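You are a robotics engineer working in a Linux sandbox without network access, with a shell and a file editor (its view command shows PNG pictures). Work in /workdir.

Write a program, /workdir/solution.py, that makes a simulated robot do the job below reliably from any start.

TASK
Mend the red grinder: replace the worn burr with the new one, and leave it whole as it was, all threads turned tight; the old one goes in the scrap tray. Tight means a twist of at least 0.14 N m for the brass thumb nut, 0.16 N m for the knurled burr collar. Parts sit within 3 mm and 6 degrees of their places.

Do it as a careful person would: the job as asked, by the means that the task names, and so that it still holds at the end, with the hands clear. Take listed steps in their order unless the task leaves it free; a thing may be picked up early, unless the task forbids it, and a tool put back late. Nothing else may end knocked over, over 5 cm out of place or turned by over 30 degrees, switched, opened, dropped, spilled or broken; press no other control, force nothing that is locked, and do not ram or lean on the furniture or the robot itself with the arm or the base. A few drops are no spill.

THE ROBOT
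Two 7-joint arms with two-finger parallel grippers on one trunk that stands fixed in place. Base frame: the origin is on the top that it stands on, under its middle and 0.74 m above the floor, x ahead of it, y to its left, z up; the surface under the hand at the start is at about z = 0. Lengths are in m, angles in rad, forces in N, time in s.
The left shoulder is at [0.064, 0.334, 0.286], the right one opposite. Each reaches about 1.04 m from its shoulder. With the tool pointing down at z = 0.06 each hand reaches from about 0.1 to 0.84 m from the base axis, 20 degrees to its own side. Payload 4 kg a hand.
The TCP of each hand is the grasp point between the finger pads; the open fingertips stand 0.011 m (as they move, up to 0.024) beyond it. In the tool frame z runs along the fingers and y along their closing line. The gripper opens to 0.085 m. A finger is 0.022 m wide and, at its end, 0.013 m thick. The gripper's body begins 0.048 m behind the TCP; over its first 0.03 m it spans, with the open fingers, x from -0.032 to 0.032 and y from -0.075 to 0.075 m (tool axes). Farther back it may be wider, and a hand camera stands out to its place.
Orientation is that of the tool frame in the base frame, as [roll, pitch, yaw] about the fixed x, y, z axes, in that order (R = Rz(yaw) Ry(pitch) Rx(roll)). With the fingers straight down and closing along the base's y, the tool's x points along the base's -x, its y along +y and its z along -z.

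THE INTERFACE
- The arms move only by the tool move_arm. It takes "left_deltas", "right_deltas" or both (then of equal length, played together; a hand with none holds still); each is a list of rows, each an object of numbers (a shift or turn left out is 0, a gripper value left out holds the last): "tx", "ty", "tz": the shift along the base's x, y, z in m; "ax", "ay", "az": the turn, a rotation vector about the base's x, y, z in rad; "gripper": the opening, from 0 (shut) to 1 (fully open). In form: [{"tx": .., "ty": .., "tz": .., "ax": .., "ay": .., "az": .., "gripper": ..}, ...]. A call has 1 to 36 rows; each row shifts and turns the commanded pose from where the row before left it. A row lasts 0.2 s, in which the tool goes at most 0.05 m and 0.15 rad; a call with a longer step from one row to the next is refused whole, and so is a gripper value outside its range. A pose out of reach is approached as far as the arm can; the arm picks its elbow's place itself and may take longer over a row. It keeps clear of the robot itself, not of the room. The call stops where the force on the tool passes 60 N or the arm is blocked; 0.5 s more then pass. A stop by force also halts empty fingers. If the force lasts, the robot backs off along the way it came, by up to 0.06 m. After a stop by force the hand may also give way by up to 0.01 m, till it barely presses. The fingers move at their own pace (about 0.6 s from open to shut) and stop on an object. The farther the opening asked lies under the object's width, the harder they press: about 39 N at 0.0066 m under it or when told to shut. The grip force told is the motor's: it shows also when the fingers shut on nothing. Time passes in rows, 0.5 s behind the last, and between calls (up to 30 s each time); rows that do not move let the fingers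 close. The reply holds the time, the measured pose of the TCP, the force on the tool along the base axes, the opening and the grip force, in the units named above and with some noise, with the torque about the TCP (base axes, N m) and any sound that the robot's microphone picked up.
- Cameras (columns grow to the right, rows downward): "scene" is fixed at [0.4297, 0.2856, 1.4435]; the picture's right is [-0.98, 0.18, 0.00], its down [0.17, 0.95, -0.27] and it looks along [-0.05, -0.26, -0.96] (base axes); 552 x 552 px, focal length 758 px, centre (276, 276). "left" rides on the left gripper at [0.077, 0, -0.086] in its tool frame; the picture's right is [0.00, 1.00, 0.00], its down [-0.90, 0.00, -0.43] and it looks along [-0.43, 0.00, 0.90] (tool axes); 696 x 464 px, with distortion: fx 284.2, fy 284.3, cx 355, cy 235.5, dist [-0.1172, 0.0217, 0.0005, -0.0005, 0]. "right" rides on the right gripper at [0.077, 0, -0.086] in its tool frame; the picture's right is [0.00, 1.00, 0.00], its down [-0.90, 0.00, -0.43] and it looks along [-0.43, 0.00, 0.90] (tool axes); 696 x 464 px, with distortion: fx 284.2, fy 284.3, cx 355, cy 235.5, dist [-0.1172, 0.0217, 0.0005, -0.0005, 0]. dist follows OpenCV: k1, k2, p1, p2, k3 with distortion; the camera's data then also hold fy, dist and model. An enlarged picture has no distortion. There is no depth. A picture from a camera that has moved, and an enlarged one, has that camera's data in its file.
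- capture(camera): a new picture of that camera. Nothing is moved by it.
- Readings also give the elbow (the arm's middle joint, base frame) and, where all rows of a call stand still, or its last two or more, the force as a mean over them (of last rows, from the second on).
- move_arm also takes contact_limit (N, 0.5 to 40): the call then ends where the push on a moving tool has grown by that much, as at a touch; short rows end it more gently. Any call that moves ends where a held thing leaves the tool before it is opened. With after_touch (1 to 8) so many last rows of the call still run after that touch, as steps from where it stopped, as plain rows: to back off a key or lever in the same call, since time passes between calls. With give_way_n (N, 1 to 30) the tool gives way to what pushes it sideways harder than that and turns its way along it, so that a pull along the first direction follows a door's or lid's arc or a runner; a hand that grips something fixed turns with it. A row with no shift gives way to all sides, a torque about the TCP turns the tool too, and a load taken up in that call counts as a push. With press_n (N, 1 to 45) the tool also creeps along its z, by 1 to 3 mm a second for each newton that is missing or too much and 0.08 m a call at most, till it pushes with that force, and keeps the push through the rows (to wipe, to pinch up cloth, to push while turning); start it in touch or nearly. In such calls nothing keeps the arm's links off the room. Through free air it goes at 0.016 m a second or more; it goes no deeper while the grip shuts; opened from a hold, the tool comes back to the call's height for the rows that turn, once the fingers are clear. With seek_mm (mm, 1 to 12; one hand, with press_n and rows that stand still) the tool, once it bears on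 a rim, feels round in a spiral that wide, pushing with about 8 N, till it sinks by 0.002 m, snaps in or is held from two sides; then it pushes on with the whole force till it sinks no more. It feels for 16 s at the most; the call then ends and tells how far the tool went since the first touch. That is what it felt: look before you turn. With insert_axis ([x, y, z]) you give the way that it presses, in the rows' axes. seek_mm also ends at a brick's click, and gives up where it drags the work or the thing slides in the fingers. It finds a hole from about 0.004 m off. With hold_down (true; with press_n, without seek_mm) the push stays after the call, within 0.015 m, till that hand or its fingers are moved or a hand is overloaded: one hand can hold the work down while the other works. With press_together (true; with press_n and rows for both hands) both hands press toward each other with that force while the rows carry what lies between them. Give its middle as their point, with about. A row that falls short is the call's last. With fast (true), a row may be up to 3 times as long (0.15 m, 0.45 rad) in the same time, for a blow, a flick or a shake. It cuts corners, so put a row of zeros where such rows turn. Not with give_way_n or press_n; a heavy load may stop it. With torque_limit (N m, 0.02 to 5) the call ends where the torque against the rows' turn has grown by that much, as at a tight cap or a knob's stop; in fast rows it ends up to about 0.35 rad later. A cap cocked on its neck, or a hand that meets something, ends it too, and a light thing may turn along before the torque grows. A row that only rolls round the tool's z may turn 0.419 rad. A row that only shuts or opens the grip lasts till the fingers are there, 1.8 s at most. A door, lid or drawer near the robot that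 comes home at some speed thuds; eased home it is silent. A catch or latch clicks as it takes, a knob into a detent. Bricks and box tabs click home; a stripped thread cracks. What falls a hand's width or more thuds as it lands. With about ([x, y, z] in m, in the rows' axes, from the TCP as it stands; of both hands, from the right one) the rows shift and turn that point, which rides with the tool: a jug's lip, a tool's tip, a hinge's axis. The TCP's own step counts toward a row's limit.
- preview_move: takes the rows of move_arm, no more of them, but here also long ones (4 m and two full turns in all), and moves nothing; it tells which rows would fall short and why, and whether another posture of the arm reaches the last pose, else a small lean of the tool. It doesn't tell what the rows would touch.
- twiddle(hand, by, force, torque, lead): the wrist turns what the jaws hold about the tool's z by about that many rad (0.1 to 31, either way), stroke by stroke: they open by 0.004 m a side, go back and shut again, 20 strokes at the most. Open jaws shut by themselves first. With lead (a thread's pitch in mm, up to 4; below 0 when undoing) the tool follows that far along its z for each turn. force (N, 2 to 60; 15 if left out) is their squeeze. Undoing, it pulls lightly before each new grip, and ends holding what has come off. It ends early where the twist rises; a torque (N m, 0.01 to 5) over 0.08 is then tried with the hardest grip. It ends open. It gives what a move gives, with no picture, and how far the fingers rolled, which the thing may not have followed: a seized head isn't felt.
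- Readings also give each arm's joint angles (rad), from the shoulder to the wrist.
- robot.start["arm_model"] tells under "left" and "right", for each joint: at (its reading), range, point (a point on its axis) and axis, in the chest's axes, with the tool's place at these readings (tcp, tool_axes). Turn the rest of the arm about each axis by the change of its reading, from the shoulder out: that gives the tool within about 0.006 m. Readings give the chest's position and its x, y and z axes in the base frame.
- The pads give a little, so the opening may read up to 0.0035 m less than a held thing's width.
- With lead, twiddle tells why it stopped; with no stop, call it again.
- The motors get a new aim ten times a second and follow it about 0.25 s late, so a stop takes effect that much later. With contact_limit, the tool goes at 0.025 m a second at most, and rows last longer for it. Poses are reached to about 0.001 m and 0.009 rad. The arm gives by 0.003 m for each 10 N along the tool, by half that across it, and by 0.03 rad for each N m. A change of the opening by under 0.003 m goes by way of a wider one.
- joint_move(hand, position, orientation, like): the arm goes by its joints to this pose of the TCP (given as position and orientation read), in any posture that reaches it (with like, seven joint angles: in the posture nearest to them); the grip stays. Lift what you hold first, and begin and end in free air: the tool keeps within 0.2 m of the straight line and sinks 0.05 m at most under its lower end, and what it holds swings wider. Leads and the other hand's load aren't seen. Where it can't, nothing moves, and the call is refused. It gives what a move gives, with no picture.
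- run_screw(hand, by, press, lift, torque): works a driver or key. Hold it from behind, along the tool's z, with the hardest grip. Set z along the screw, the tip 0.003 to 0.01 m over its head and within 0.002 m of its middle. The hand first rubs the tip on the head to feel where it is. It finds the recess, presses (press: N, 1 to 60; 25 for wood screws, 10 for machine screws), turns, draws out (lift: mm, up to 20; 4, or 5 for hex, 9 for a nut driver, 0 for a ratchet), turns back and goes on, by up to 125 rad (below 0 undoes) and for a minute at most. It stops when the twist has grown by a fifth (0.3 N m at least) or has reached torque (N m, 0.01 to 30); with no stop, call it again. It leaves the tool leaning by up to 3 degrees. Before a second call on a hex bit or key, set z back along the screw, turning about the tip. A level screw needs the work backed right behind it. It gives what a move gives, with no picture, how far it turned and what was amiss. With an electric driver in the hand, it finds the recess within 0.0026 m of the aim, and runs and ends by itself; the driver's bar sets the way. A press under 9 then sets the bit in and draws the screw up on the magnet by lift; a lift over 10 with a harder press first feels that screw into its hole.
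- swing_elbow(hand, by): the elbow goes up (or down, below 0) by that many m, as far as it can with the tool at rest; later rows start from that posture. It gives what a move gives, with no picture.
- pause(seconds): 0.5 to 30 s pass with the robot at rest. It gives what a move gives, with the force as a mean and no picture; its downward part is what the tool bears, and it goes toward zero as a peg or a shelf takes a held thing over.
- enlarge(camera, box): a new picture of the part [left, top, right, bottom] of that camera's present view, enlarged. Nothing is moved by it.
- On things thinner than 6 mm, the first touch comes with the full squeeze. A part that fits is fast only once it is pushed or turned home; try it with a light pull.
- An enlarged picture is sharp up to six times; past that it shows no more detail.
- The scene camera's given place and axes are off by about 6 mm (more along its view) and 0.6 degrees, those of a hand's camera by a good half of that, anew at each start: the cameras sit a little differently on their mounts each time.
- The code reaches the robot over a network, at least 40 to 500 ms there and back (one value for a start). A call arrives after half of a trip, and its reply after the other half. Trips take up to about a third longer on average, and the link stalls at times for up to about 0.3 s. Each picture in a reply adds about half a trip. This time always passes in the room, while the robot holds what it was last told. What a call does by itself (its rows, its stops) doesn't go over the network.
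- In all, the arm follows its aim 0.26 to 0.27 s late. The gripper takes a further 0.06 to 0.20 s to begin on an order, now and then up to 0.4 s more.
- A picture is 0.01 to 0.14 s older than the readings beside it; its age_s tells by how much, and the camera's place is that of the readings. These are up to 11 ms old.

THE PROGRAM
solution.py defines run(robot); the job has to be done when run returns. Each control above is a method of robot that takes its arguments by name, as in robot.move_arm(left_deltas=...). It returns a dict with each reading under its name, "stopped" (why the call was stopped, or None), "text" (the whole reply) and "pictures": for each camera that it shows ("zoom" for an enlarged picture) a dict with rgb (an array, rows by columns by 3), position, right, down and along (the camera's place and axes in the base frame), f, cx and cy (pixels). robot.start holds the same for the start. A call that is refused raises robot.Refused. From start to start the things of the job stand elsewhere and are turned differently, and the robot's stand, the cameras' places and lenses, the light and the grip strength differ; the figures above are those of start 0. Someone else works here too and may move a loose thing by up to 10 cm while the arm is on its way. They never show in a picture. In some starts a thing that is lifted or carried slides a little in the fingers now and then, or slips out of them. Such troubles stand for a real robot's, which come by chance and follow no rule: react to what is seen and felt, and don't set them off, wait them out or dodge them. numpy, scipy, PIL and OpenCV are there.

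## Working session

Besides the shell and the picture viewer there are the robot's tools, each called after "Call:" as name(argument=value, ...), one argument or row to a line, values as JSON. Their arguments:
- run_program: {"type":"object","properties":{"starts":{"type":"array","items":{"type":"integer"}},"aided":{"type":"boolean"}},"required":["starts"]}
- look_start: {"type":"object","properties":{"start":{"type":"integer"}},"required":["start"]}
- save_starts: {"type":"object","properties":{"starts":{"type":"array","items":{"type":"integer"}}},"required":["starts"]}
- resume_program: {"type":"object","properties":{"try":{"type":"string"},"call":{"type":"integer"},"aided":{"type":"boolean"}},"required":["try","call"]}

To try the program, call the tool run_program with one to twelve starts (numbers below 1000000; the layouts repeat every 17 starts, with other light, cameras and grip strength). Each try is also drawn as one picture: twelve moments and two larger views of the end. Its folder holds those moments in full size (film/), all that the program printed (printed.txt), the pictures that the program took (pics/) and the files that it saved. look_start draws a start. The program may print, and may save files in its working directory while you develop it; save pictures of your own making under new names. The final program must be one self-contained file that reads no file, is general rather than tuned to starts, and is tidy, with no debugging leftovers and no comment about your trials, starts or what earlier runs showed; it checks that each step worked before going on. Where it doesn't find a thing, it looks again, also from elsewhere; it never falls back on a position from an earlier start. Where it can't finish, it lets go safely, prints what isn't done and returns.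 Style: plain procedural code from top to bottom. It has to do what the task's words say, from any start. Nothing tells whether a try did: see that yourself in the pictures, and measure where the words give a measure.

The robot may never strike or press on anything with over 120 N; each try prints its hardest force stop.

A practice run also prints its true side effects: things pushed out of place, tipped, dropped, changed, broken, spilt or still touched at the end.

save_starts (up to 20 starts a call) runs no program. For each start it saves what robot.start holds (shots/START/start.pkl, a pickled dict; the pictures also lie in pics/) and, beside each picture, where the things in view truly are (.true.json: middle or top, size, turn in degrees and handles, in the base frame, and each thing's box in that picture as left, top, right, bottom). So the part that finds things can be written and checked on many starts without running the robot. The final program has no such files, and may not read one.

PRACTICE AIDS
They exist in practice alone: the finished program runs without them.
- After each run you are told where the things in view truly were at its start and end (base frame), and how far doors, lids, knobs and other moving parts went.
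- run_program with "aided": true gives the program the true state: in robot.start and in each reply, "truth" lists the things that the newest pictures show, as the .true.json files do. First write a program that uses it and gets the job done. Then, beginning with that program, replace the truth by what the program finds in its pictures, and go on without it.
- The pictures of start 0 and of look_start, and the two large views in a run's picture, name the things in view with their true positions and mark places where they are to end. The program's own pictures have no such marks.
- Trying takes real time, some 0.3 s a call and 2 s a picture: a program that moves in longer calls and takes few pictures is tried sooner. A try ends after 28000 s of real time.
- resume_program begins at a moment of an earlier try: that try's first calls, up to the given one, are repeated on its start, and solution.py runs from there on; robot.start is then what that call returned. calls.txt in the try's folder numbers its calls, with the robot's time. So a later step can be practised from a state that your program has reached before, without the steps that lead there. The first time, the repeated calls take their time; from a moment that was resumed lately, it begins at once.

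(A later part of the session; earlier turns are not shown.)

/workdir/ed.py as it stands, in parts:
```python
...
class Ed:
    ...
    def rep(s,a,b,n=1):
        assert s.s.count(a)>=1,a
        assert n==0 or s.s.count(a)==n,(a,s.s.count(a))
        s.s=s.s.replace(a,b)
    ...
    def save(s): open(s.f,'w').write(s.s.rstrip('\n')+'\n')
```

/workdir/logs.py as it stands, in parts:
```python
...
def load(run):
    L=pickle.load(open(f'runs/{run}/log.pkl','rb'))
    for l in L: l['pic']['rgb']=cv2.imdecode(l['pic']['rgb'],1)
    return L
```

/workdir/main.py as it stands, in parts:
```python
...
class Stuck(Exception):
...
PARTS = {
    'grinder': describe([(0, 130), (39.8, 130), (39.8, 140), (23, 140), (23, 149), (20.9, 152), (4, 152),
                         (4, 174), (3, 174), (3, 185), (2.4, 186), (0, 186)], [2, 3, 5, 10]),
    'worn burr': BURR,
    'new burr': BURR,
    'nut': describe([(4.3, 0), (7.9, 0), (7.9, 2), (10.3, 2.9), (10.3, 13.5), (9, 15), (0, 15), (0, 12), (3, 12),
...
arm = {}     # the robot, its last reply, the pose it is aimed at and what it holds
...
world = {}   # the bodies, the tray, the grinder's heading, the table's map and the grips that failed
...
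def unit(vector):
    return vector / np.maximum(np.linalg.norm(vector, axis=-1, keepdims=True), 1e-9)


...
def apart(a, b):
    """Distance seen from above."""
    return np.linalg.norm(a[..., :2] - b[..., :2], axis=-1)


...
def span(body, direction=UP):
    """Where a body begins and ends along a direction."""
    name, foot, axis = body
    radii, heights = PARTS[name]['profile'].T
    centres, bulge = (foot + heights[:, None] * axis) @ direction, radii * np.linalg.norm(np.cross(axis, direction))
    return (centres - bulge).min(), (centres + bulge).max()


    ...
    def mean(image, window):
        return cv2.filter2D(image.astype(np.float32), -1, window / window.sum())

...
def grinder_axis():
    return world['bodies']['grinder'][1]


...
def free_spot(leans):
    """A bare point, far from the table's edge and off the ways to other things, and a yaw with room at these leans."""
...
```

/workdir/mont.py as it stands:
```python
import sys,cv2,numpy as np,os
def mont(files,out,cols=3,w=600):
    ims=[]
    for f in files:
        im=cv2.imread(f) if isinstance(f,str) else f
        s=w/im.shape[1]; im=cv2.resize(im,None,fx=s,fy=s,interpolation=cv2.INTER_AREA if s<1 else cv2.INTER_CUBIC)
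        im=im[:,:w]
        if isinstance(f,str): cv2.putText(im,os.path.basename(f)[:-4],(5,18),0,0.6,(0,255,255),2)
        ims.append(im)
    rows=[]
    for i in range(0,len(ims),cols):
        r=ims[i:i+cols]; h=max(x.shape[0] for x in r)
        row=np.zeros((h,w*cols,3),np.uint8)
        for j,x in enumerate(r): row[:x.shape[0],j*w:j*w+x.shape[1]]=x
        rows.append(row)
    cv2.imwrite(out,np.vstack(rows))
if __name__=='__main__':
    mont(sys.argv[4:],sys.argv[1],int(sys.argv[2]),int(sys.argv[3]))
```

```bash
cd /workdir && sed -n 1010,1500p main.py
```

```text
def find(name):
    """Look for a part where it was last, then everywhere; note and give its body."""
    last = world['bodies'].get(name)
    if last and on_axis(last):
        over_grinder(stack_top() + 0.045, np.clip(arm['aim'][3], YAW_LOW, YAW_HIGH))
    if last:
        world['lost'] = middle(world['bodies'].pop(name))
    else:
        set_opening(FULL_OPENING)
    if last and span(last)[0] < 0.1:
        body = examine(name, floor_at(world['lost']), 0.02)
    elif apart(world['lost'], grinder_axis()) < 0.12:
        if not (last and on_axis(last)):
            go(np.r_[grinder_axis()[:2], stack_top() + PARTS[name]['height'] + 0.06, arm['aim'][3], 0])
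        body = examine_axis(name)
    else:
        body = None
    world['bodies'][name] = body or search(name)
    return world['bodies'][name]


def survey():
    """Find the grinder, the tray and the new burr, calibrate the camera and map the table."""
    for _ in range(3):
        find_grinder()
        if calibrate():
            break
    else:
        raise Stuck('the camera could not be calibrated on the grinder')
    go(LEFT_LOOKOUT)
    world['lookouts'].append((LEFT_LOOKOUT, capture()))
    pictures = [picture for _, picture in world['lookouts']]
    world['table'] = morph(np.any([bare_table(picture) for picture in pictures], axis=0), cv2.MORPH_CLOSE, 0.03)
    if not any(see_tray(picture) for picture in pictures[::-1]):
        find_tray(LEFT_LOOKOUT)
    for burr in glimpses('new burr', [LEFT_LOOKOUT, *viewpoints(HOME)]):
        world['bodies']['new burr'] = burr
        return map_table(pictures)
    raise Stuck('the new burr was not found')


# ---------------------------------------------------------------- gripping and setting down

def held_body(position, tool):
    name, foot, axis = arm['held']
    return name, position + tool @ foot, tool @ axis


def hold(body, position, tool):
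    name, foot, axis = body
    arm.update(held=(name, (foot - position) @ tool, axis @ tool), grip_lean=arm['aim'][4])
    world['bodies'].pop(name, None)


def see_held():
    """Measure how the part sits in the fingers; give its body, or None if it sits askew."""
    guess = held_body(arm['at'], arm['tool'].as_matrix())
    part = PARTS[guess[0]]
    picture = zoom(guess[1] + 0.8 * part['height'] * UP, part['radius'] + 0.015)
    (body,), score = locate([picture], [[guess]], stack(), SLIDING, 0.003, np.arange(-SAG, 0.012, 0.001))
    if score < FOUND or tilt(body) > 0.07:
        return None
    hold(body, picture['tcp'], picture['tool'])
    return body


def wide_enough(width):
    return np.minimum(width + 0.016, FULL_OPENING)


def breadth(body, yaw):
    """How wide a body is between fingers at this yaw."""
    return np.ptp(span(body, level(yaw + np.pi / 2)))


def tips_below(width, lean):
    """How far the lowest corner of the fingers is under the TCP."""
    return fingertip(width) * np.cos(lean) + 0.011 * abs(np.sin(lean))


def grip_pose(body, yaw, lean=0.0, aside=0.0):
    """The pose that has a part's waist, or else its two ends, between the pads, with the tips off the floor."""
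    name, foot, axis = body
    part, pose = PARTS[name], np.array([0, 0, 0, yaw, lean])
    closing, fingers = attitude(pose).apply([[0, 1, 0], [0, 0, 1]])
    point = foot + part['waist'][int(axis @ fingers < 0)] * axis
    if abs(axis @ closing) > 0.7:
        point = middle(body) - part['radius'] / 6 * fingers
    pose[:3] = point + (np.mean(span(body, closing)) - point @ closing) * closing - 0.01 * fingers + aside * level(yaw)
    spare = 0.002 if lean or name == 'nut' or tilt(body) > 0.07 else 0.0004
    lowest = span(body)[0] + spare + tips_below(breadth(body, yaw), lean)
    pose[:3] -= np.clip((lowest - pose[2]) / np.cos(lean), 0, fingertip(breadth(body, yaw)) - 0.015) * fingers
    pose[2] = max(pose[2], lowest)
    return pose


def yaws_along(heading):
    """The yaws within the wrist's range at which the hand leans along a heading."""
    yaw = (heading - YAW_LOW) % (2 * np.pi) + YAW_LOW
    return [yaw] if yaw < YAW_HIGH + 0.2 else []


def righting_lean(axis, lean):
    """For a part with this axis in the tool's frame: a lean that stands it up or lays it down, or None."""
    leans = np.r_[lean, np.linspace(LEANS[0], LEANS[-1], 44)]
    tilts = np.arccos(np.clip(attitude(np.outer(leans, [0, 0, 0, 0, 1])).apply(axis)[:, 2], -1, 1))
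    return leans[tilts.argmin()] if tilts.min() < 0.55 or tilts[0] - tilts.min() > 1.4 else None


def choose_grip(body):
    """The yaw, lean and offset at which to take a loose part.

    A standing part is best taken from straight above. A fallen one is best taken with the hand
    leaning toward its top: set down with the opposite lean, it makes a quarter turn. Where the
    hand has no room for that, any other grip will do to move the part into the open.
    """
    name, _, axis = body
    heading = np.arctan2(axis[1], axis[0])
    quarters = np.arange(0, 4, 1 if abs(axis[2]) < 0.7 else 2) * np.pi / 2
    yaws = YAWS if abs(axis[2]) > 0.98 else [yaw for turn in quarters for yaw in yaws_along(heading + turn)]
    grips = np.array([(yaw, lean, aside) for yaw in yaws for lean in LEANS for aside in (0, -0.005, 0.005)])
    poses = np.array([grip_pose(body, *grip) for grip in grips])
    widths = np.array([breadth(body, yaw) for yaw in grips[:, 0]])
    if name == 'worn burr' or tilt(body) < 0.07:
        direct = grips[:, 1] == 0
    else:
        direct = [righting_lean(attitude(pose).inv().apply(axis), pose[4]) is not None for pose in poses]
    cost, gap = crowding(poses, wide_enough(widths), without=name)
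    cost += 20 * np.maximum(0.003 - np.minimum(gap, crowding(poses, 0.7 * widths, without=name)[1]), 0)
    cost += 0.06 * ~(direct & (grips[:, 2] == 0)) + np.abs(grips - [YAW_EASY, 0, 0]) @ [0.002, 0.004, 2]
    cost += 0.2 * flip_risk(poses)
    for failed in world['failed']:
        cost += 0.2 * np.exp(-(((poses - failed) / [0.03, 0.03, 0.03, 0.5, 0.3]) ** 2).sum(1))
    for i in np.argsort(cost)[:90]:
        if reachable(poses[i]):
            return grips[i]
    raise Stuck(f'the {name} is out of reach')


def close_on(body, pose):
    """Come down round a part and shut the fingers; true if they are as far apart as it is wide."""
    if feel(pose):
        settle(pose)
    elif arm['at'][2] > pose[2] + 0.004:
        return False
    set_opening(0)
    width = breadth(body, pose[3])
    return 0.7 * width - 0.002 < arm['reply']['right_opening'] < width + 0.004


def back_off():
    """Loosen the grip and rise."""
    if arm['reply']['right_grasp_force'] > 5:
        set_opening(wide_enough(arm['reply']['right_opening']))
    move(raised(arm['aim'], 0.06))


def pick(body):
    """Take a loose part, after a last look from close by. A grip that fails is noted."""
    grip, start = choose_grip(body), arm['aim']
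    pose = grip_pose(body, *grip)
    set_opening(wide_enough(breadth(body, pose[3])))
    if travel(raised(pose, np.ptp(span(body)) + 0.02), without=body[0]):
        (body,), score = locate([zoom(middle(body), girth(body) + 0.02)], [[body]], [], RESTING, 0.008)
        pose = grip_pose(body, *grip)
        if score > FAINT + 0.05 and feel(np.r_[pose[:2], arm['aim'][2], pose[3:]]) and close_on(body, pose):
            hold(body, arm['at'], arm['tool'].as_matrix())
            if not feel(raised(arm['aim'], 0.02), limit=10):
                let_go()
        else:
            back_off()
    if not arm['held']:
        world['failed'].append(pose)
    if pose[4]:  # a leaning hand may be in a corner: it leaves the way it came
        travel(raised(start, 0.08))


def placing(point, yaw, lean=0.0):
    """The pose at which the held part, or else the fingers, just touch a floor at this point."""
    pose = np.array([0, 0, 0, yaw, lean])
    body = held_body(pose[:3], attitude(pose).as_matrix())
    pose[:2] = point[:2] - middle(body)[:2]
    pose[2] = point[2] + max(-span(body)[0], tips_below(arm['reply']['right_opening'], lean))
    return pose


def let_go():
    body = held_body(arm['at'], arm['tool'].as_matrix())
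    arm['held'], world['bodies'][body[0]] = None, body
    back_off()


def set_down(pose):
    go(raised(pose, SAG + 0.015))
    feel(raised(pose, -0.006), step=0.002, limit=3)
    let_go()


def free_spot(leans):
    """A bare point, far from the table's edge and off the ways to other things, and a yaw with room at these leans."""
    name = arm['held'][0]
    bare, inland = [cv2.distanceTransform(world[key].astype(np.uint8), cv2.DIST_L2, 3)[::8, ::8] * CELL
                    for key in ('table', 'top')]
    spots, bare, inland = [values[bare > 0.05] for values in (CELLS[::8, ::8], bare, inland)]
    things = obstacles()
    room = np.minimum((apart(spots[:, None], things) - things[:, 2]).min(1), bare - 0.02) - PARTS[name]['radius']
    strain = np.maximum(np.abs(apart(spots, arm['shoulder']) - 0.42) - 0.18, 0)
    strain += np.maximum(0.2 - np.linalg.norm(spots, axis=1), 0)
    ends = [world['tray'][0]] + [body[1] for body in world['bodies'].values() if span(body)[0] < 0.1]
    ways = unit((np.array(ends) - grinder_axis())[:, :2])
    in_the_way = np.maximum(unit((spots - grinder_axis())[:, :2]) @ ways.T - 0.8, 0).max(1)
    merit = np.minimum(room, 0.07) - strain - 0.1 * apart(spots, grinder_axis()) - 0.1 * in_the_way
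    merit += (0.05 if name == 'funnel' else 0.25) * np.minimum(inland, 0.25)  # the funnel hardly rolls
    best = np.argsort(-merit)[:60]
    choices = [(spots[i], yaw) for i in best for yaw in YAWS]
    cost = 0.002 * np.abs(np.tile(YAWS, len(best)) - YAW_EASY) - np.repeat(merit[best], len(YAWS))
    for lean in leans:
        poses = np.array([placing(spot, yaw, lean) for spot, yaw in choices])
        cost += crowding(poses, wide_enough(arm['reply']['right_opening']))[0] + 0.2 * flip_risk(poses)
    refused = []
    for i in np.argsort(cost):
        spot, yaw = choices[i]
        if all(apart(spot, other) > 0.05 or abs(yaw - turn) > 0.5 for other, turn in refused):
            if all(reachable(placing(spot, yaw, lean)) for lean in leans):
                return spot, yaw
            refused.append((spot, yaw))
    raise Stuck(f'there is no room to set the {name} down')


def park():
    """Set the held part down in the open, as near to standing as the wrist can bring it."""
    axis, lean = arm['held'][2], arm['grip_lean']
    righting = righting_lean(axis, lean)
    lean = lean if righting is None else righting
    stands = attitude(np.r_[0, 0, 0, 0, lean]).apply(axis)[2] > 0.85
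    set_down(placing(*free_spot([lean] if stands else LEANS[[0, -1]]), lean))


def scrap():
    """Set the held burr down in the tray."""
    for _ in range(4):
        centre, angle = world['tray']
        yaws = yaws_along(angle + np.pi / 2) + yaws_along(angle - np.pi / 2)
        poses = np.array([placing(centre + TRAY_FLOOR * UP, yaw) for yaw in yaws])
        cost = crowding(poses, wide_enough(2 * BURR['radius']))[0] + 0.002 * np.abs(poses[:, 3] - YAW_EASY)
        pose = poses[cost.argmin()]
        go(raised(pose, 0.16))
        if not see_tray(capture()):
            find_tray(centre)
        elif apart(world['tray'][0], centre) < 0.015:
            return set_down(pose)
    raise Stuck('the scrap tray does not stay in one place')


# ---------------------------------------------------------------- taking off and fitting

def turn_rows(name, step, count):
    """Rows that roll the hand and follow the part's thread; a step above zero undoes it."""
    return [row(step * PARTS[name]['lead'] * UP, step * UP)] * count


def regrip(name, height, yaw):
    """Let go of a part on the axis, roll the wrist to a yaw and grip again."""
    roll = yaw - arm['aim'][3]
    count = 1 + int(abs(roll) / 0.41)
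    opening = (2 * PARTS[name]['radius'] + 0.014) / FULL_OPENING
    send([row((height - arm['aim'][2]) * UP), dict(gripper=opening), *[row(turn=roll / count * UP)] * count, {}])
    settle(np.r_[grinder_axis()[:2], height])
    set_opening(0)


def comes_free():
    """Pull lightly; true if the gripped part follows and lifts off its thread."""
    for _ in range(2):
        send([row(0.00125 * UP)] * 2 + [{}] * 3)
        if arm['reply']['right_mean force'][2] < -4.5:
            return False
    return feel(raised(arm['aim'], 0.01), step=0.002, limit=8)


def unscrew(name, height):
    """Undo the part gripped at this height, stroke by stroke; true once it comes free.

    At its start a thread jams rather than lets go, and would drag the grinder round:
    hence the pull before each stroke, and the limit on the twist.
    """
    part = PARTS[name]
    turned = 0.0
    for _ in range(int(part['thread'] / 4) + 8):
        if comes_free():
            return True
        regrip(name, height + min(turned, part['thread']) * part['lead'], YAW_LOW)
        send([row(0.0005 * UP)] + turn_rows(name, 0.41, 10), torque_limit=0.55)
        turned += arm['aim'][3] - YAW_LOW
    return False


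def take_off(body):
    """Unscrew a part if it has a thread, and lift it clear of the grinder."""
    name, foot, _ = body
    part = PARTS[name]
    foot = np.r_[grinder_axis()[:2], foot[2] if foot[2] > part['seat'] + 0.0025 else part['seat']]
    body = (name, foot, UP)
    pose = grip_pose(body, YAW_LOW if part['thread'] else YAW_EASY)
    set_opening(wide_enough(2 * part['radius']))
    go(np.r_[pose[:2], arm['aim'][2], pose[3:]], without=name)
    if not close_on(body, pose) or part['thread'] and not unscrew(name, pose[2]):
        back_off()
        return
    hold(body, pose[:3], arm['tool'].as_matrix())
    if not feel(np.r_[arm['aim'][:2], pose[2] + stack_top() + 0.015 - foot[2], arm['aim'][3:]], limit=10):
        let_go()


def seat(name):
    """Lower the held part onto its place, or onto the start of its thread; true if it is there."""
    part = PARTS[name]
    yaw = YAW_HIGH if part['thread'] else YAW_EASY
    rest = part['seat'] + part['thread'] * part['lead']
    for _ in range(3):
        if not over_grinder(placing(stack_top() * UP, yaw)[2] + SAG + 0.01, yaw):
            return False
        foot = held_body(arm['at'], arm['tool'].as_matrix())[1]
        pose = np.r_[arm['at'] + grinder_axis() + (part['entry'] + 0.003) * UP - foot, yaw, 0]
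        if feel(pose):
            settle(pose)
        feel(raised(arm['aim'], rest - part['entry'] - 0.008), step=0.0015, limit=4)
        body = see_held()
        if body and body[1][2] > rest + 0.0018:
            send([{}] * 3, press_n=6, seek_mm=4)
            body = see_held()
        if body and abs(body[1][2] - rest) < 0.002 and on_axis(body):
            return True
        if not feel(raised(arm['aim'], stack_top() + 0.015 - rest), limit=10):
            return True
    return False


def screw_down(name):
    """Turn a part down its thread and tighten it; true if it got tight at the thread's end."""
    part = PARTS[name]
    arm['held'], world['bodies'][name] = None, (name, grinder_axis() + part['seat'] * UP, UP)
    home = grip_pose(world['bodies'][name], YAW_HIGH)[2]
    turned, twists, tight = 0.0, None, False
    while turned < part['thread'] + 8 and not tight and apart(arm['at'], grinder_axis()) < 0.006:
        left = part['thread'] - turned
        if arm['aim'][3] < YAW_LOW + 0.1:
            regrip(name, home + max(left, 0) * part['lead'], YAW_HIGH)
        start = arm['aim'][3]
        room = start - YAW_LOW
        if twists is None:
            step, way = (0.4, min(room, left - 1.5)) if left > 2 else (0.08, min(room, 2.8))
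            count = int(np.ceil(way / step))
            if not send(turn_rows(name, -way / count, count), torque_limit=0.2):
                twists = []
        else:
            send(turn_rows(name, -0.02, 1))
            twists.append(arm['reply']['right_ft_torque'][2])
            tight = (len(twists) > 1 and twists[-1] > TIGHT and twists[-2] + twists[-1] > 2 * TIGHT_ENOUGH
                     or len(twists) > 25 and np.mean(twists[-10:]) > TIGHT_ENOUGH)
            if len(twists) > 4 and np.mean(twists[-4:]) < 0.08:
                twists = None
        turned += max(start - arm['aim'][3], 0.02)
    back_off()
    return tight and turned > part['thread'] - 4


def take(body):
    """Take a part off the grinder or the table; if a taller one stands in the way, move that instead."""
    if on_axis(body):
        return take_off(body)
    for other in list(world['bodies'].values()):
        close = apart(middle(other), middle(body)) < girth(other) + girth(body) + 0.025
        if close and other[0] in ('funnel', 'collar') and span(body)[1] < span(other)[1] < 0.1:
            pick(find(other[0]))
            if arm['held']:
                return park()
    pick(body)


def put_away(body):
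    if body[0] == 'worn burr':
        return in_tray(middle(body)) and span(body)[0] < 0.015
    return tilt(body) < 0.07 and span(body)[0] < 0.003


def held_straight():
    """Whether the held part is upright and in the middle of the fingers."""
    _, foot, axis = arm['held']
    return axis[2] < -0.997 and abs(foot[0]) < 0.003


def remove(name):
    """Take a part off the grinder, and see it standing on the table or, if worn, lying in the tray."""
    for _ in range(TRIES):
        try:
            body = find(name)
            if put_away(body):
                return
            take(body)
            if arm['held']:
                scrap() if name == 'worn burr' else park()
        except Slipped:
            print(f'The {name} slipped out of the fingers.')
    raise Stuck(f'the {name} could not be taken off and put away')


def fit(name):
    """Put a part on the grinder, tighten it if it has a thread, and see that it sits right."""
    part, fast = PARTS[name], False
    for _ in range(TRIES):
        try:
            body = find(name)
            seated = on_axis(body) and abs(body[1][2] - part['seat']) < 0.0028 and tilt(body) < 0.07
            if seated and (fast or not part['thread']):
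                world['bodies'][name] = (name, grinder_axis() + part['seat'] * UP, UP)
                return
            fast = False
            take(body)
            if not arm['held']:
                continue
            if not (held_straight() and seat(name)):
                park()
            elif part['thread']:
                fast = screw_down(name)
            else:
                let_go()
        except Slipped:
            print(f'The {name} slipped out of the fingers.')
    raise Stuck(f'the {name} could not be fitted')


# ---------------------------------------------------------------- the job

def begin(robot):
    """Take stock of the robot, and move the left arm out of the way."""
    start = robot.start
    lens = start['pictures']['right']
    for record in (arm, camera, world):
        record.clear()
    note(start)
    aim(arm['at'], arm['tool'])
    arm.update(robot=robot, held=None,
               shoulder=np.add(start['chest position'], start['arm_model']['right']['point'][1]))
    camera.update(lens=lens, mount=np.zeros(6), bias=np.zeros(3),
                  offset=arm['tool'].inv().apply(lens['position'] - arm['at']),
                  axes=arm['tool'].inv().as_matrix() @ given_axes(lens))
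    assembled = ('grinder', 'worn burr', 'nut', 'collar', 'funnel')
    world.update(bodies={name: (name, np.r_[HOME[:2], PARTS[name]['seat']], UP) for name in assembled},
                 table=apart(CELLS, np.array([0.25, -0.1])) < 0.3, clutter=[], failed=[])
    way = LEFT_REST - start['left_position']
    count = 1 + int(np.linalg.norm(way) / 0.045)
    note(robot.move_arm(left_deltas=[row(way / count)] * count))
    go_home()


def withdraw():
    """Set down whatever is still held, and take the open hand up and away."""
    try:
        if arm['held']:
            park()
    except (Slipped, Stuck, arm['robot'].Refused):
        if arm['held']:
            feel(raised(arm['aim'], -arm['aim'][2]), limit=3)
    arm['held'] = None
    set_opening(FULL_OPENING)
    go_up()


def run(robot):
    steps = [('take off the', remove, name) for name in ('funnel', 'collar', 'nut', 'worn burr')]
    steps += [('fit the', fit, name) for name in ('new burr', 'nut', 'collar', 'funnel')]
    steps += [('check the', remove, 'worn burr')]
    try:
        begin(robot)
        survey()
        while steps:
            _, action, name = steps[0]
            action(name)
            steps.pop(0)
        print('The grinder is mended, and the worn burr is in the scrap tray.')
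    except (Stuck, robot.Refused) as reason:
        print(f'Stopped: {reason}. Not done:', ', '.join(f'{words} {name}' for words, _, name in steps))
    withdraw()
```

```bash
cd /workdir && ls runs | tail -15; ls runs/028_start110; cat runs/028_start110/printed.txt; grep -n "" runs/028_start110/calls.txt | sed -n 1,5p; wc -l runs/028_start110/calls.txt; cat dev.py | head -120
```

```text
027_start56
027_start57
027_start58
028_start100
028_start101
028_start102
028_start103
028_start104
028_start105
028_start106
028_start107
028_start108
028_start109
028_start110
028_start111
calls.txt
film
film.png
pics
printed.txt
solution.py
The nut slipped out of the fingers.
Stopped: the nut was not found. Not done: fit the nut, fit the collar, fit the funnel, check the worn burr
1:1 3.4 s move_arm
2:2 8.2 s joint_move
3:3 9.4 s move_arm
4:4 9.4 s capture
5:5 9.9 s enlarge
394 runs/028_start110/calls.txt


# ======== development hooks ========
import sys, time, pickle, traceback
_LOG=[]; _T0=time.time(); _S=dict(truth={},minelbow=9,depth=0,n={})
_FULL={'funnel':'bean funnel','collar':'knurled burr collar','nut':'brass thumb nut','new burr':'new burr','worn burr':'worn burr'}
def _f(v):
    if isinstance(v,np.ndarray): v=v.astype(float)
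    if isinstance(v,tuple) and len(v)==3 and isinstance(v[0],str): return f"<{v[0]} {np.round(v[1]*1000,1).tolist()} t{np.degrees(tilt(v)):.0f}>"
    if isinstance(v,np.ndarray): return str(np.round(v,3).tolist())
    if isinstance(v,(float,np.floating)): return f'{v:.3f}'
    if isinstance(v,dict): return '{}'
    if isinstance(v,(list,tuple)): return '['+','.join(_f(x) for x in v[:3])+']'
    return str(v)
def _p(*a): print(f"{_S.get('calls',0):4d} {arm['reply']['time_s'] if 'reply' in arm else 0:6.1f}",' '*_S['depth'],*a,flush=True)
def _wrap(name):
    fn=globals()[name]
    def w(*a,**k):
        _p('>',name,*map(_f,a)); _S['depth']+=1
        try: r=fn(*a,**k)
        finally: _S['depth']-=1
        if r is not None: _p('<',name,_f(r))
        return r
    globals()[name]=w
for _n in 'remove fit find search examine examine_top changed_places choose_grip take_off unscrew seat screw_down pick park scrap free_spot go_home by_joints find_grinder find_tray calibrate withdraw'.split(): _wrap(_n)
_locate=locate
def locate(pictures,guesses,others,slack,reach,heights=(0,)):
    t=time.process_time(); bodies,score=_locate(pictures,guesses,others,slack,reach,heights)
    b=bodies[0]; s=''; tr=_S['truth'].get(_FULL.get(b[0]))
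    if tr: s=f"err {np.round(1000*(middle(b)-tr['centre']),1).tolist()} t{tr['tilt']}"
    for p in pictures: _LOG[p['idx']].setdefault('fits',[]).append((bodies,others,score))
    _p(f"  {sys._getframe(1).f_code.co_name} #{len(_LOG)-1} {score:.2f}",_f(b),s,f'{time.process_time()-t:.1f}s')
    return bodies,score
_develop=develop
def develop(picture):
    p=_develop(picture); p['idx']=len(_LOG); _LOG.append({k:v for k,v in p.items() if k not in('gx','gy','ways')}); _LOG[-1].update(rgb=cv2.imencode('.png',p['rgb'])[1],truth=dict(_S['truth']),call=_S['calls'],tag=_S.get('tag'),bodies=dict(world['bodies'])); return p
_right_colour=right_colour
def right_colour(picture,body):
    r=_right_colour(picture,body)
    if not r: _p('  colour wrong',body[0])
    return r
class _Robot:
    def __init__(s,r): s.r=r; s.start=r.start; s.Refused=r.Refused
    def __getattr__(s,n):
        def call(**k):
            _S['calls']=_S.get('calls',0)+1
            if n=='move_arm' and 'right_deltas' in k: k=_sabotage(s.r,k)
            r=getattr(s.r,n)(**k)
            for t in r.get('truth',[]): _S['truth'][t['name']]=t
            if 'right_joint angles' in r and abs(r['right_joint angles'][4])>1.3: _p('  WRIST',r['right_joint angles'],_f(arm['aim']))
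            if 'right_elbow' in r: _S['minelbow']=min(_S['minelbow'],r['right_elbow'][2])
            if n=='preview_move':
                if 'short' in r['text']: _p('  preview',r['text'][28:110])
            elif n=='swing_elbow': _p('  swing e',r['right_elbow'],r['right_position'],r['stopped'])
            elif n in('move_arm','joint_move'):
                extra=[l[:140] for l in r['text'].split('\n') if not l.startswith(('left_','right_','chest','time_s')) and 'joints allow' not in l and 'head pan' not in l and l.strip()]
                who=sys._getframe(1)
                while who.f_code.co_name in('send','move','<genexpr>','feel'): who=who.f_back
                who=who.f_code.co_name
                if extra or r['right_elbow'][2]<0.45 or who in('screw_down','comes_free','close_on','seat','unscrew'): _p(' ',who,r['right_position'],'F',r.get('right_mean force',r['right_force']),'M',r['right_ft_torque'][2],'o',r['right_opening'],'j7',r['right_joint angles'][6],'j5',r['right_joint angles'][4],'e',r['right_elbow'][2],*extra)
            return r
        return call
_PLAN=dict(p=0.0,most=3,nudge=0.0)
def _sabotage(r,k):
    if 'rng' not in _S: _S['rng']=np.random.default_rng(int(r.start['pictures']['scene']['rgb'].sum())+_PLAN.get('seed',0)); _S['drops']=[]
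    f=sys._getframe(2); names=[]
    while f: names.append(f.f_code.co_name); f=f.f_back
    rows=k['right_deltas']; rng=_S['rng']
    if arm['held'] and 'travel' in names and 'feel' not in names and len(rows)>3 and len(_S['drops'])<_PLAN['most'] and (abs(arm['aim'][4])<0.1):
        name=arm['held'][0]
        if _S['drops'].count(name)<_PLAN.get('each',1) and rng.random()<_PLAN['p']*_PLAN.get('w',{}).get(name,1):
            i=int(rng.integers(0,len(rows)-1)); _S['drops'].append(name)
            a=r.move_arm(right_deltas=rows[:i]+[dict(rows[i],gripper=1.0),rows[i+1]]); _S['calls']+=1
            print('DROP',name,'at',a['right_position'],'call',_S['calls'])
            r.move_arm(right_deltas=[{},{},{}]); _S['calls']+=1
            aim(np.array(a['right_position']),Rotation.from_euler('xyz',a['right_orientation']))
            rows.clear()
            return dict(right_deltas=[dict(gripper=0.0),{}])
    return k
_run=run
def run(robot):
    out=sys.stdout; sys.stdout=open('out.txt','w')
    try: _run(_Robot(robot))
    except Exception: traceback.print_exc(file=sys.stdout)
    _p('END minelbow',_S['minelbow'],'wall',int(time.time()-_T0),'mount',_f(camera['mount']*1000),'bias',_f(camera['bias']*1000),_f(camera['offset']*1000),'heading',np.degrees(world.get('heading',0)))
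    pickle.dump(dict(log=_LOG,world=dict(world,lookouts=[(a,b['idx']) for a,b in world.get('lookouts',[])]),camera=camera),open('log2.pkl','wb')); sys.stdout.close(); sys.stdout=out
    L=open('out.txt').read().split('\n'); print('\n'.join([l for l in L if l.startswith(('The ','Stopped','Traceback','DROP'))]+[x[:200] for x in L[-3:-1]]))
```

```bash
cd /workdir && cat drops.py; cat spots.py; cat build.sh; cat lg.sh
```

```text
import pickle,glob,re,numpy as np,cv2,main as M
FULL={'funnel':'bean funnel','collar':'knurled burr collar','nut':'brass thumb nut','new burr':'new burr','worn burr':'worn burr'}
R=[]
for d in sorted(glob.glob('runs/0*/log2.pkl')):
    f=d[:-9]
    if int(f[5:8])<16: continue
    txt=open(f+'/out.txt').read()
    dr=re.findall(r'DROP (.*) at (\[.*\]) call (\d+)',txt)
    if not dr: continue
    D=pickle.load(open(d,'rb')); ax=D['world']['bodies']['grinder'][1]
    for n,p,c in dr:
        p=np.array(eval(p)); c=int(c); before=None; end=None
        for q in D['log']:
            t=q['truth'].get(FULL[n])
            if q['call']<=c: before=t
            elif t and t!=before: end=t; break
        e=np.array(end['centre']) if end else np.array([9,9,-1.])
        R.append((f[5:],n,p,e,M.apart(p,ax),M.apart(p,e),end['tilt'] if end else -1))
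pickle.dump(R,open('drops.pkl','wb'))
import pickle,glob,numpy as np,cv2,sys,importlib
import main as A, main_old as B
from mont import mont
lay={}
for d in sorted(glob.glob('runs/02[0237]_*/log2.pkl')): lay[int(d.split('start')[1].split('/')[0])%17]=d
ims=[]
for k,d in sorted(lay.items()):
    D=pickle.load(open(d,'rb')); W=D['world']
    nb=[q['bodies']['new burr'] for q in D['log'] if 'new burr' in q['bodies']][0]
    hull=np.zeros(W['table'].shape,np.uint8); cv2.fillConvexPoly(hull,cv2.convexHull(cv2.findNonZero(W['table'].astype(np.uint8))),1)
    im=np.dstack([hull*60+W['table']*90]*3).astype(np.uint8).copy()
    px=lambda p:(int((p[1]+0.8)/A.CELL),int((p[0]+0.15)/A.CELL))
    for M,th in ((B,1),(A,-1)):
        M.world.clear(); M.world.update(W); M.world['top']=hull; M.world['bodies']={'grinder':W['bodies']['grinder'],'new burr':nb}
        M.reachable=lambda p:True; M.arm.update(shoulder=np.array([0.064,-0.334,0.286]),held=None)
        if M is B:
            for x,y,r,t in M.obstacles(): cv2.circle(im,px((x,y)),int(r/A.CELL),(0,0,120),-1)
        for n,c in (('funnel',(255,255,255)),('collar',(255,80,0)),('nut',(0,220,255))):
            M.arm['held']=(n,np.array([0,0,M.PARTS[n]['waist'][0]+0.01]),-M.UP); M.arm['reply']={'right_opening':2*M.PARTS[n]['radius']}
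            s,y=M.free_spot([0.0]); M.world['bodies'][n]=(n,s,M.UP); cv2.circle(im,px(s),int(M.PARTS[n]['radius']/A.CELL)+(2 if th>0 else 0),c,th)
    cv2.circle(im,px((0.064,-0.334)),5,(0,255,0),-1); cv2.putText(im,str(k),(5,25),0,0.8,(0,255,255),2); ims.append(im)
mont(ims,'v/a.png',4,400)
#!/bin/bash
# usage: build.sh "<python dict update for _PLAN>"
cd /workdir; cat main.py dev.py > solution.py; echo "_PLAN.update($1)" >> solution.py; python3 -c "import solution"
#!/bin/bash
# lg.sh folder fromcall tocall
awk -v a=$2 -v b=$3 '{ if ($1+0>=a && $1+0<=b) p=1; else if ($1 ~ /^[0-9]+$/) p=0; if (p) print }' $1/out.txt | grep -vE "comes_free|screw_down \[|unscrew \[| < find|> find|< search|< examine|> choose_grip|> free_spot|> examine |  preview" | sed -E 's/ +/ /g; s/the commanded pose.*//; s/hardest press.*//; s/stops so far.*//; s/stopped in row ([0-9]+) \(right hand\): the force on the tool changed by as much as was asked;/TOUCH\1/; s/^ ([0-9]+) [0-9.]+ /\1 /; s/ M [-0-9.]+//; s/ j7 [-0-9.]+ j5 [-0-9.]+//; s/ [0-9.]+s$//' | cut -c1-${4:-150}
```

View /workdir/runs/028_start110/film.png

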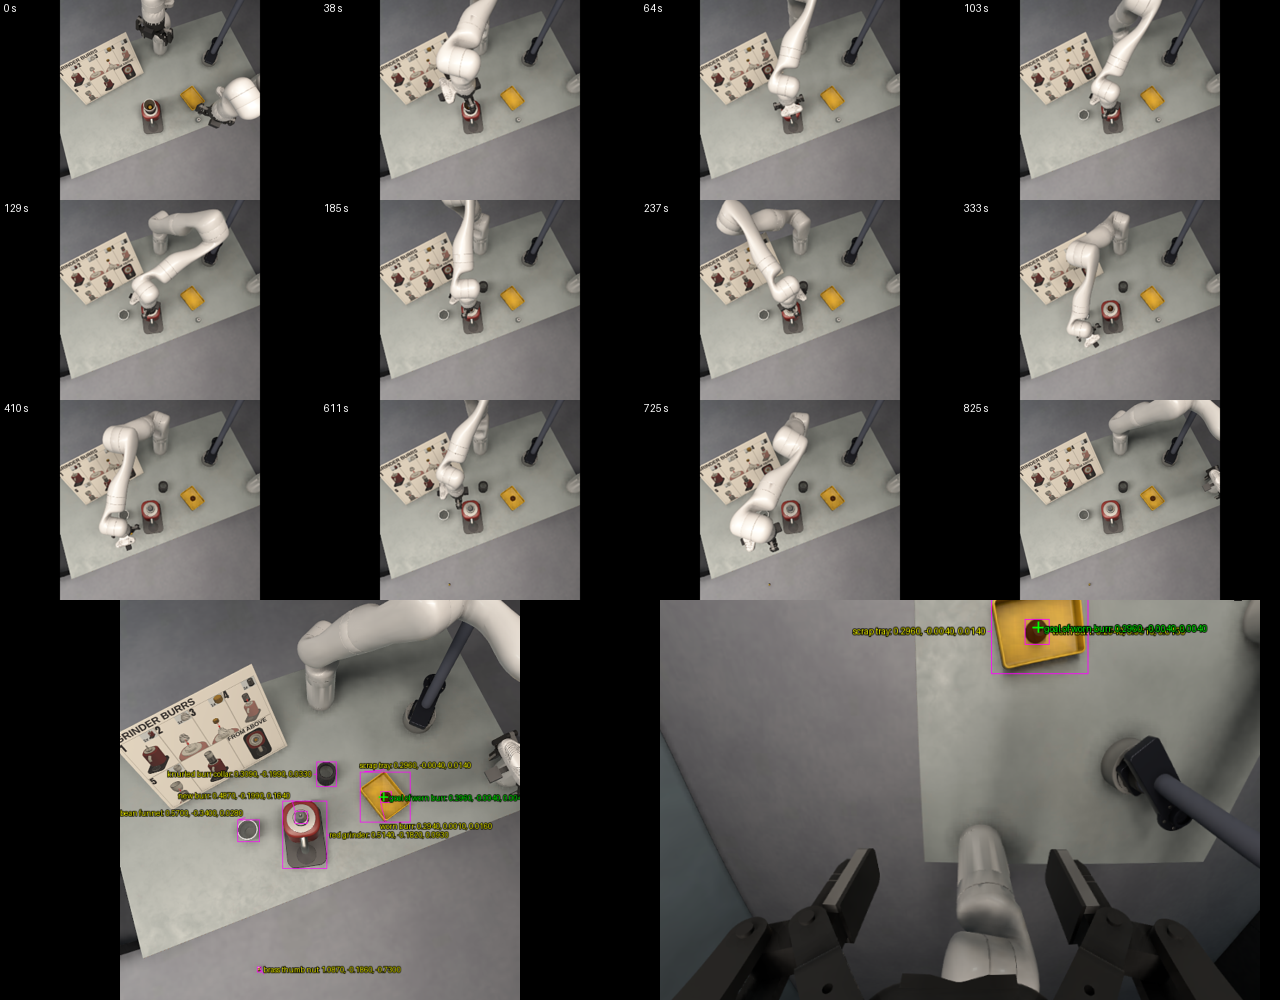

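```bash
cd /workdir && cp main.py main_old.py && python3 - <<'E'
from ed import Ed
e=Ed()
e.rep("- 0.1 * apart(spots, grinder_axis()) - 0.1 * in_the_way","- 0.1 * apart(spots, grinder_axis()) - 0.25 * in_the_way")
e.save()
E
cat ed.py; sed -i 's/    cv2.circle(im,px((0.064,-0.334))/    g=W["bodies"]["grinder"][1]\n    for n in ("nut","collar","new burr"): cv2.line(im,px(g),px(A.world["bodies"][n][1]),(200,200,200),1)\n    cv2.circle(im,px((0.064,-0.334))/' spots.py; python3 spots.py
```

```text
import re
class Ed:
    def __init__(s,f='main.py'): s.f=f; s.s=open(f).read()
    def rep(s,a,b,n=1):
        assert s.s.count(a)>=1,a
        assert n==0 or s.s.count(a)==n,(a,s.s.count(a))
        s.s=s.s.replace(a,b)
    def fn(s,name,new):
        m=re.search(r'^def '+name+r'\(.*?(?=^def |^# ---|\Z)',s.s,re.S|re.M); assert m,name
        s.s=s.s[:m.start()]+(new.strip('\n')+'\n\n\n' if new else '')+s.s[m.end():]
    def save(s): open(s.f,'w').write(s.s.rstrip('\n')+'\n')
```

View /workdir/v/a.png

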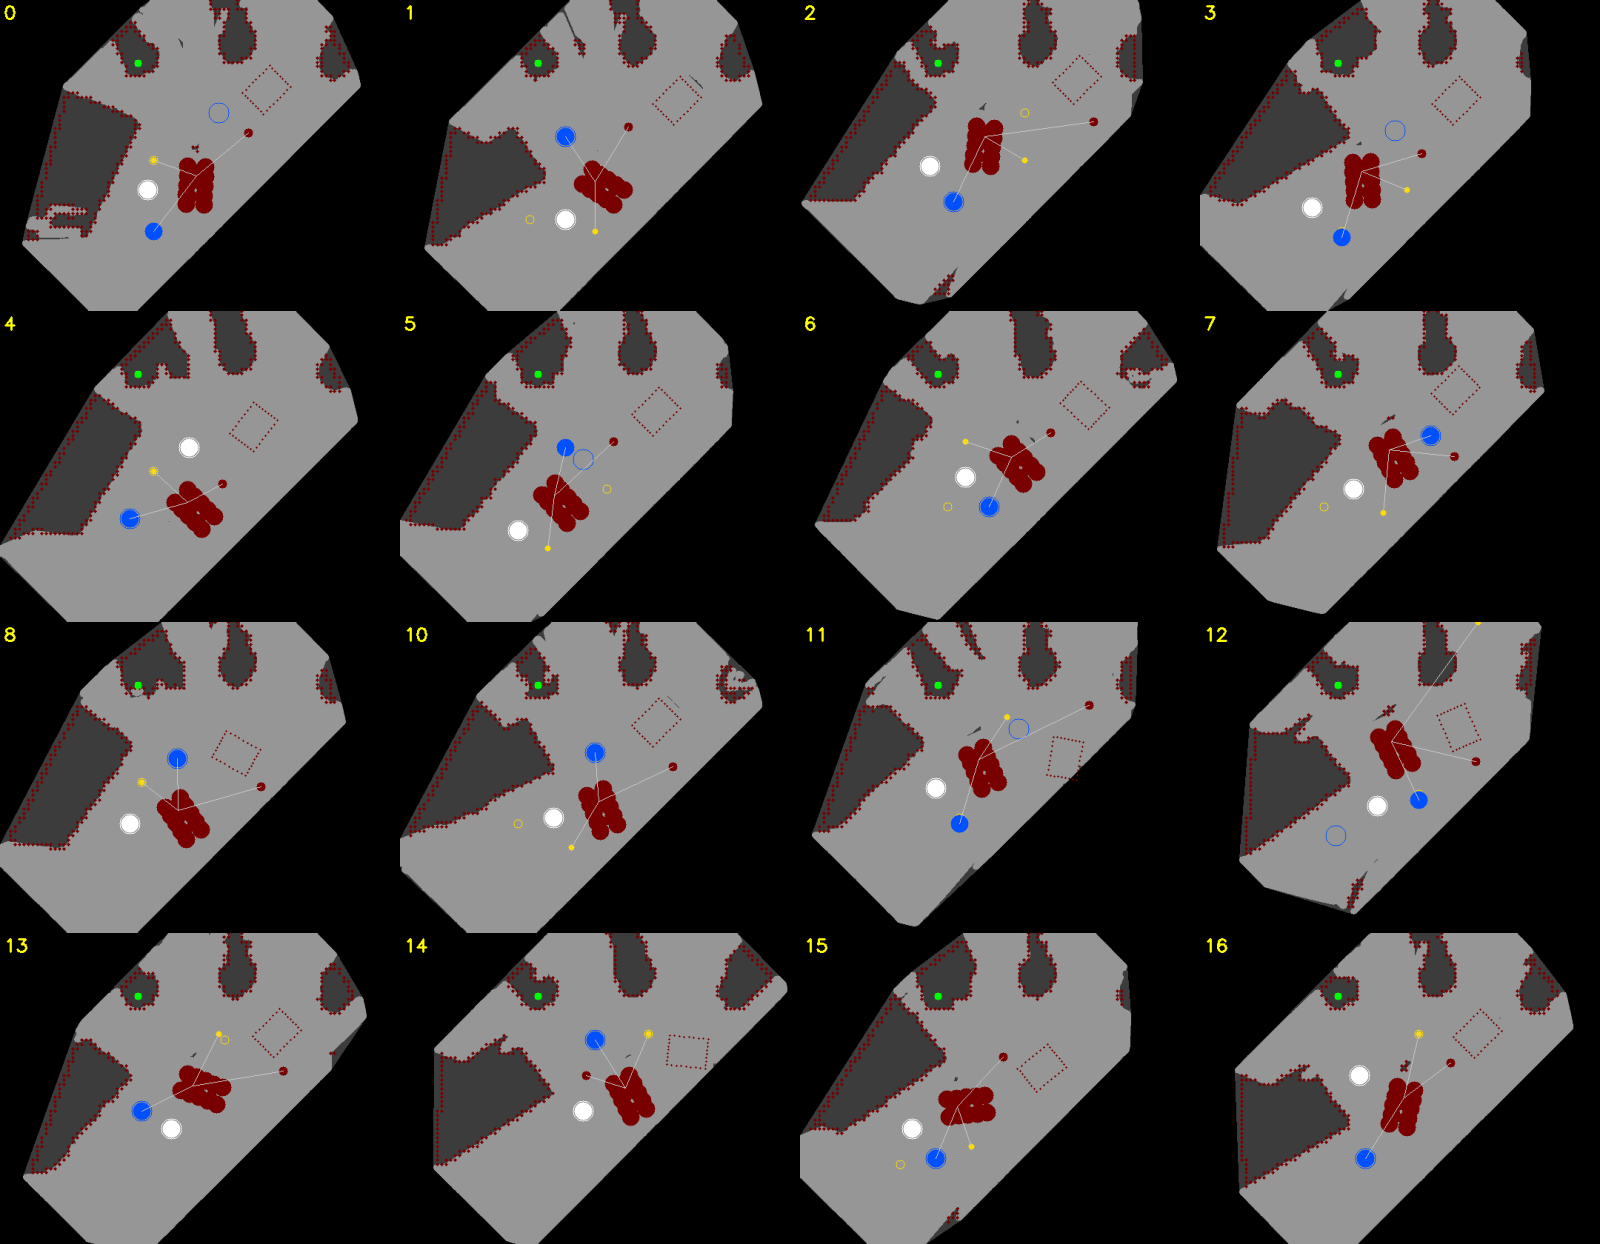

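```bash
cd /workdir && cp main_old.py main.py && cp main_v5.py main_old.py && python3 - <<'E'
from ed import Ed
e=Ed()
e.rep("""    ends = [world['tray'][0]] + [body[1] for body in world['bodies'].values() if span(body)[0] < 0.1]
    ways = unit((np.array(ends) - grinder_axis())[:, :2])
    in_the_way = np.maximum(unit((spots - grinder_axis())[:, :2]) @ ways.T - 0.8, 0).max(1)
    merit = np.minimum(room, 0.07) - strain - 0.1 * apart(spots, grinder_axis()) - 0.1 * in_the_way
    merit += (0.05 if name == 'funnel' else 0.25) * np.minimum(inland, 0.25)  # the funnel hardly rolls
""","""    loose = [body for body in world['bodies'].values() if span(body)[0] < 0.1]
    ways = unit((np.array([world['tray'][0], *map(middle, loose)]) - grinder_axis())[:, :2])
    sizes = np.maximum([0, *map(girth, loose)], PARTS[name]['radius'])
    in_the_way = (np.maximum(unit((spots - grinder_axis())[:, :2]) @ ways.T - 0.8, 0) * sizes).max(1)
    merit = np.minimum(room, 0.07) - strain - WD * apart(spots, grinder_axis()) - WW * in_the_way
    merit += (WF if name == 'funnel' else WI) * np.minimum(inland, 0.25)  # the funnel hardly rolls
""")
e.rep("TRIES = 16\n","TRIES = 16\nWD,WW,WF,WI=0.1,5,0.05,0.25\n")
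e.save()
E
cat > spots2.py <<'E'
import pickle,glob,numpy as np,cv2,sys,itertools
import main as A, main_old as B
lay={}
for d in sorted(glob.glob('runs/02[0237]_*/log2.pkl')): lay[int(d.split('start')[1].split('/')[0])%17]=d
L=[]
for k,d in sorted(lay.items()):
    D=pickle.load(open(d,'rb')); W=D['world']
    nb=[q['bodies']['new burr'] for q in D['log'] if 'new burr' in q['bodies']][0]
    hull=np.zeros(W['table'].shape,np.uint8); cv2.fillConvexPoly(hull,cv2.convexHull(cv2.findNonZero(W['table'].astype(np.uint8))),1)
    L.append((k,W,nb,hull,cv2.distanceTransform(hull,cv2.DIST_L2,3)*A.CELL))
    del D
pickle.dump(L,open('lay.pkl','wb'))
E
python3 spots2.py; cat > spots3.py <<'E'
import pickle,numpy as np,cv2,sys,itertools
import main as A, main_old as B
L=pickle.load(open('lay.pkl','rb'))
def seg(p,a,b):
    p,a,b=p[:2],a[:2],b[:2]; t=np.clip((p-a)@(b-a)/((b-a)@(b-a)),0,1); return np.linalg.norm(a+t*(b-a)-p)
def ev(M):
    out=[]
    for k,W,nb,hull,dt in L:
        M.world.clear(); M.world.update(W); M.world['top']=hull; M.world['bodies']={'grinder':W['bodies']['grinder'],'new burr':nb}
        M.reachable=lambda p:True; M.arm.update(shoulder=np.array([0.064,-0.334,0.286]),held=None)
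        S={}
        for n in ('funnel','collar','nut'):
            M.arm['held']=(n,np.array([0,0,M.PARTS[n]['waist'][0]+0.01]),-M.UP); M.arm['reply']={'right_opening':2*M.PARTS[n]['radius']}
            s,y=M.free_spot([0.0]); M.world['bodies'][n]=(n,s,M.UP); S[n]=s
        g=W['bodies']['grinder'][1]
        inl=[dt[int((S[n][0]+0.15)/A.CELL),int((S[n][1]+0.8)/A.CELL)] for n in S]
        cups=[min(seg(S[c],g,e) for c in('funnel','collar')) for e in (S['nut'],nb[1],W['tray'][0])]+[seg(S['funnel'],g,S['collar'])]
        out.append(inl+cups+[max(A.apart(S[n],g) for n in S)])
    o=np.array(out)
    return f"inland f/c/n mean {o[:,:3].mean(0).round(3)} <.13: {(o[:,:3]<0.13).sum(0)}  over cups(<.05) nut/new/worn/collar {(o[:,3:7]<0.05).sum(0)} far {o[:,7].max():.2f} mean {o[:,7].mean():.2f}"
print('v5',ev(B))
for w in itertools.product((0.1,0.2),(4,7),(0,0.1),(0.25,0.4)):
    A.WD,A.WW,A.WF,A.WI=w; print(w,ev(A),flush=True)
E
time python3 spots3.py
```

```text
v5 inland f/c/n mean [0.239 0.168 0.165] <.13: [0 6 9]  over cups(<.05) nut/new/worn/collar [0 0 0 0] far 0.27 mean 0.21
(0.1, 4, 0, 0.25) inland f/c/n mean [0.249 0.242 0.245] <.13: [0 1 0]  over cups(<.05) nut/new/worn/collar [2 1 1 0] far 0.32 mean 0.22
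(0.1, 4, 0, 0.4) inland f/c/n mean [0.249 0.273 0.26 ] <.13: [0 0 0]  over cups(<.05) nut/new/worn/collar [3 1 2 2] far 0.37 mean 0.25
(0.1, 4, 0.1, 0.25) inland f/c/n mean [0.268 0.239 0.233] <.13: [0 1 0]  over cups(<.05) nut/new/worn/collar [1 1 1 1] far 0.32 mean 0.22
(0.1, 4, 0.1, 0.4) inland f/c/n mean [0.268 0.275 0.24 ] <.13: [0 0 0]  over cups(<.05) nut/new/worn/collar [3 1 2 2] far 0.37 mean 0.25
(0.1, 7, 0, 0.25) inland f/c/n mean [0.249 0.237 0.239] <.13: [0 1 1]  over cups(<.05) nut/new/worn/collar [0 0 0 0] far 0.50 mean 0.22
(0.1, 7, 0, 0.4) inland f/c/n mean [0.249 0.251 0.274] <.13: [0 0 0]  over cups(<.05) nut/new/worn/collar [1 0 0 0] far 0.50 mean 0.23
(0.1, 7, 0.1, 0.25) inland f/c/n mean [0.268 0.216 0.242] <.13: [0 2 0]  over cups(<.05) nut/new/worn/collar [0 0 0 0] far 0.50 mean 0.22
(0.1, 7, 0.1, 0.4) inland f/c/n mean [0.268 0.249 0.266] <.13: [0 0 0]  over cups(<.05) nut/new/worn/collar [0 0 0 1] far 0.50 mean 0.24
(0.2, 4, 0, 0.25) inland f/c/n mean [0.236 0.26  0.228] <.13: [1 1 2]  over cups(<.05) nut/new/worn/collar [0 2 2 0] far 0.23 mean 0.19
(0.2, 4, 0, 0.4) inland f/c/n mean [0.236 0.271 0.261] <.13: [1 0 0]  over cups(<.05) nut/new/worn/collar [1 1 3 0] far 0.34 mean 0.22
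(0.2, 4, 0.1, 0.25) inland f/c/n mean [0.263 0.247 0.221] <.13: [0 1 2]  over cups(<.05) nut/new/worn/collar [0 2 2 0] far 0.24 mean 0.20
(0.2, 4, 0.1, 0.4) inland f/c/n mean [0.263 0.271 0.245] <.13: [0 0 0]  over cups(<.05) nut/new/worn/collar [1 1 4 0] far 0.34 mean 0.22
(0.2, 7, 0, 0.25) inland f/c/n mean [0.235 0.241 0.252] <.13: [2 2 0]  over cups(<.05) nut/new/worn/collar [0 0 0 0] far 0.24 mean 0.20
(0.2, 7, 0, 0.4) inland f/c/n mean [0.235 0.26  0.248] <.13: [2 1 1]  over cups(<.05) nut/new/worn/collar [0 0 0 0] far 0.24 mean 0.19
(0.2, 7, 0.1, 0.25) inland f/c/n mean [0.263 0.218 0.253] <.13: [0 2 0]  over cups(<.05) nut/new/worn/collar [0 0 0 0] far 0.24 mean 0.20
(0.2, 7, 0.1, 0.4) inland f/c/n mean [0.263 0.257 0.233] <.13: [0 1 1]  over cups(<.05) nut/new/worn/collar [0 0 0 0] far 0.24 mean 0.20
real	7m27.861s
user	5m29.426s
sys	1m52.541s
```

```bash
cd /workdir && sed -i 's/^print(.v5.*//; s/^for w in .*/for w in [(0.2,7,0.25,0.25),(0.2,7,0.33,0.33),(0.2,7,0.15,0.35),(0.2,7,0.1,0.3)]:/' spots3.py && python3 spots3.py; sed -i 's/^WD,WW,WF,WI=.*/WD,WW,WF,WI=0.2,7,0.1,0.35/' main.py; python3 spots.py
```

```text
(0.2, 7, 0.25, 0.25) inland f/c/n mean [0.268 0.218 0.248] <.13: [0 2 0]  over cups(<.05) nut/new/worn/collar [0 0 0 0] far 0.24 mean 0.20
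(0.2, 7, 0.33, 0.33) inland f/c/n mean [0.268 0.237 0.245] <.13: [0 1 1]  over cups(<.05) nut/new/worn/collar [0 0 0 0] far 0.24 mean 0.20
(0.2, 7, 0.15, 0.35) inland f/c/n mean [0.268 0.237 0.245] <.13: [0 1 1]  over cups(<.05) nut/new/worn/collar [0 0 0 0] far 0.24 mean 0.20
(0.2, 7, 0.1, 0.3) inland f/c/n mean [0.263 0.237 0.248] <.13: [0 1 1]  over cups(<.05) nut/new/worn/collar [0 0 0 0] far 0.24 mean 0.20
```

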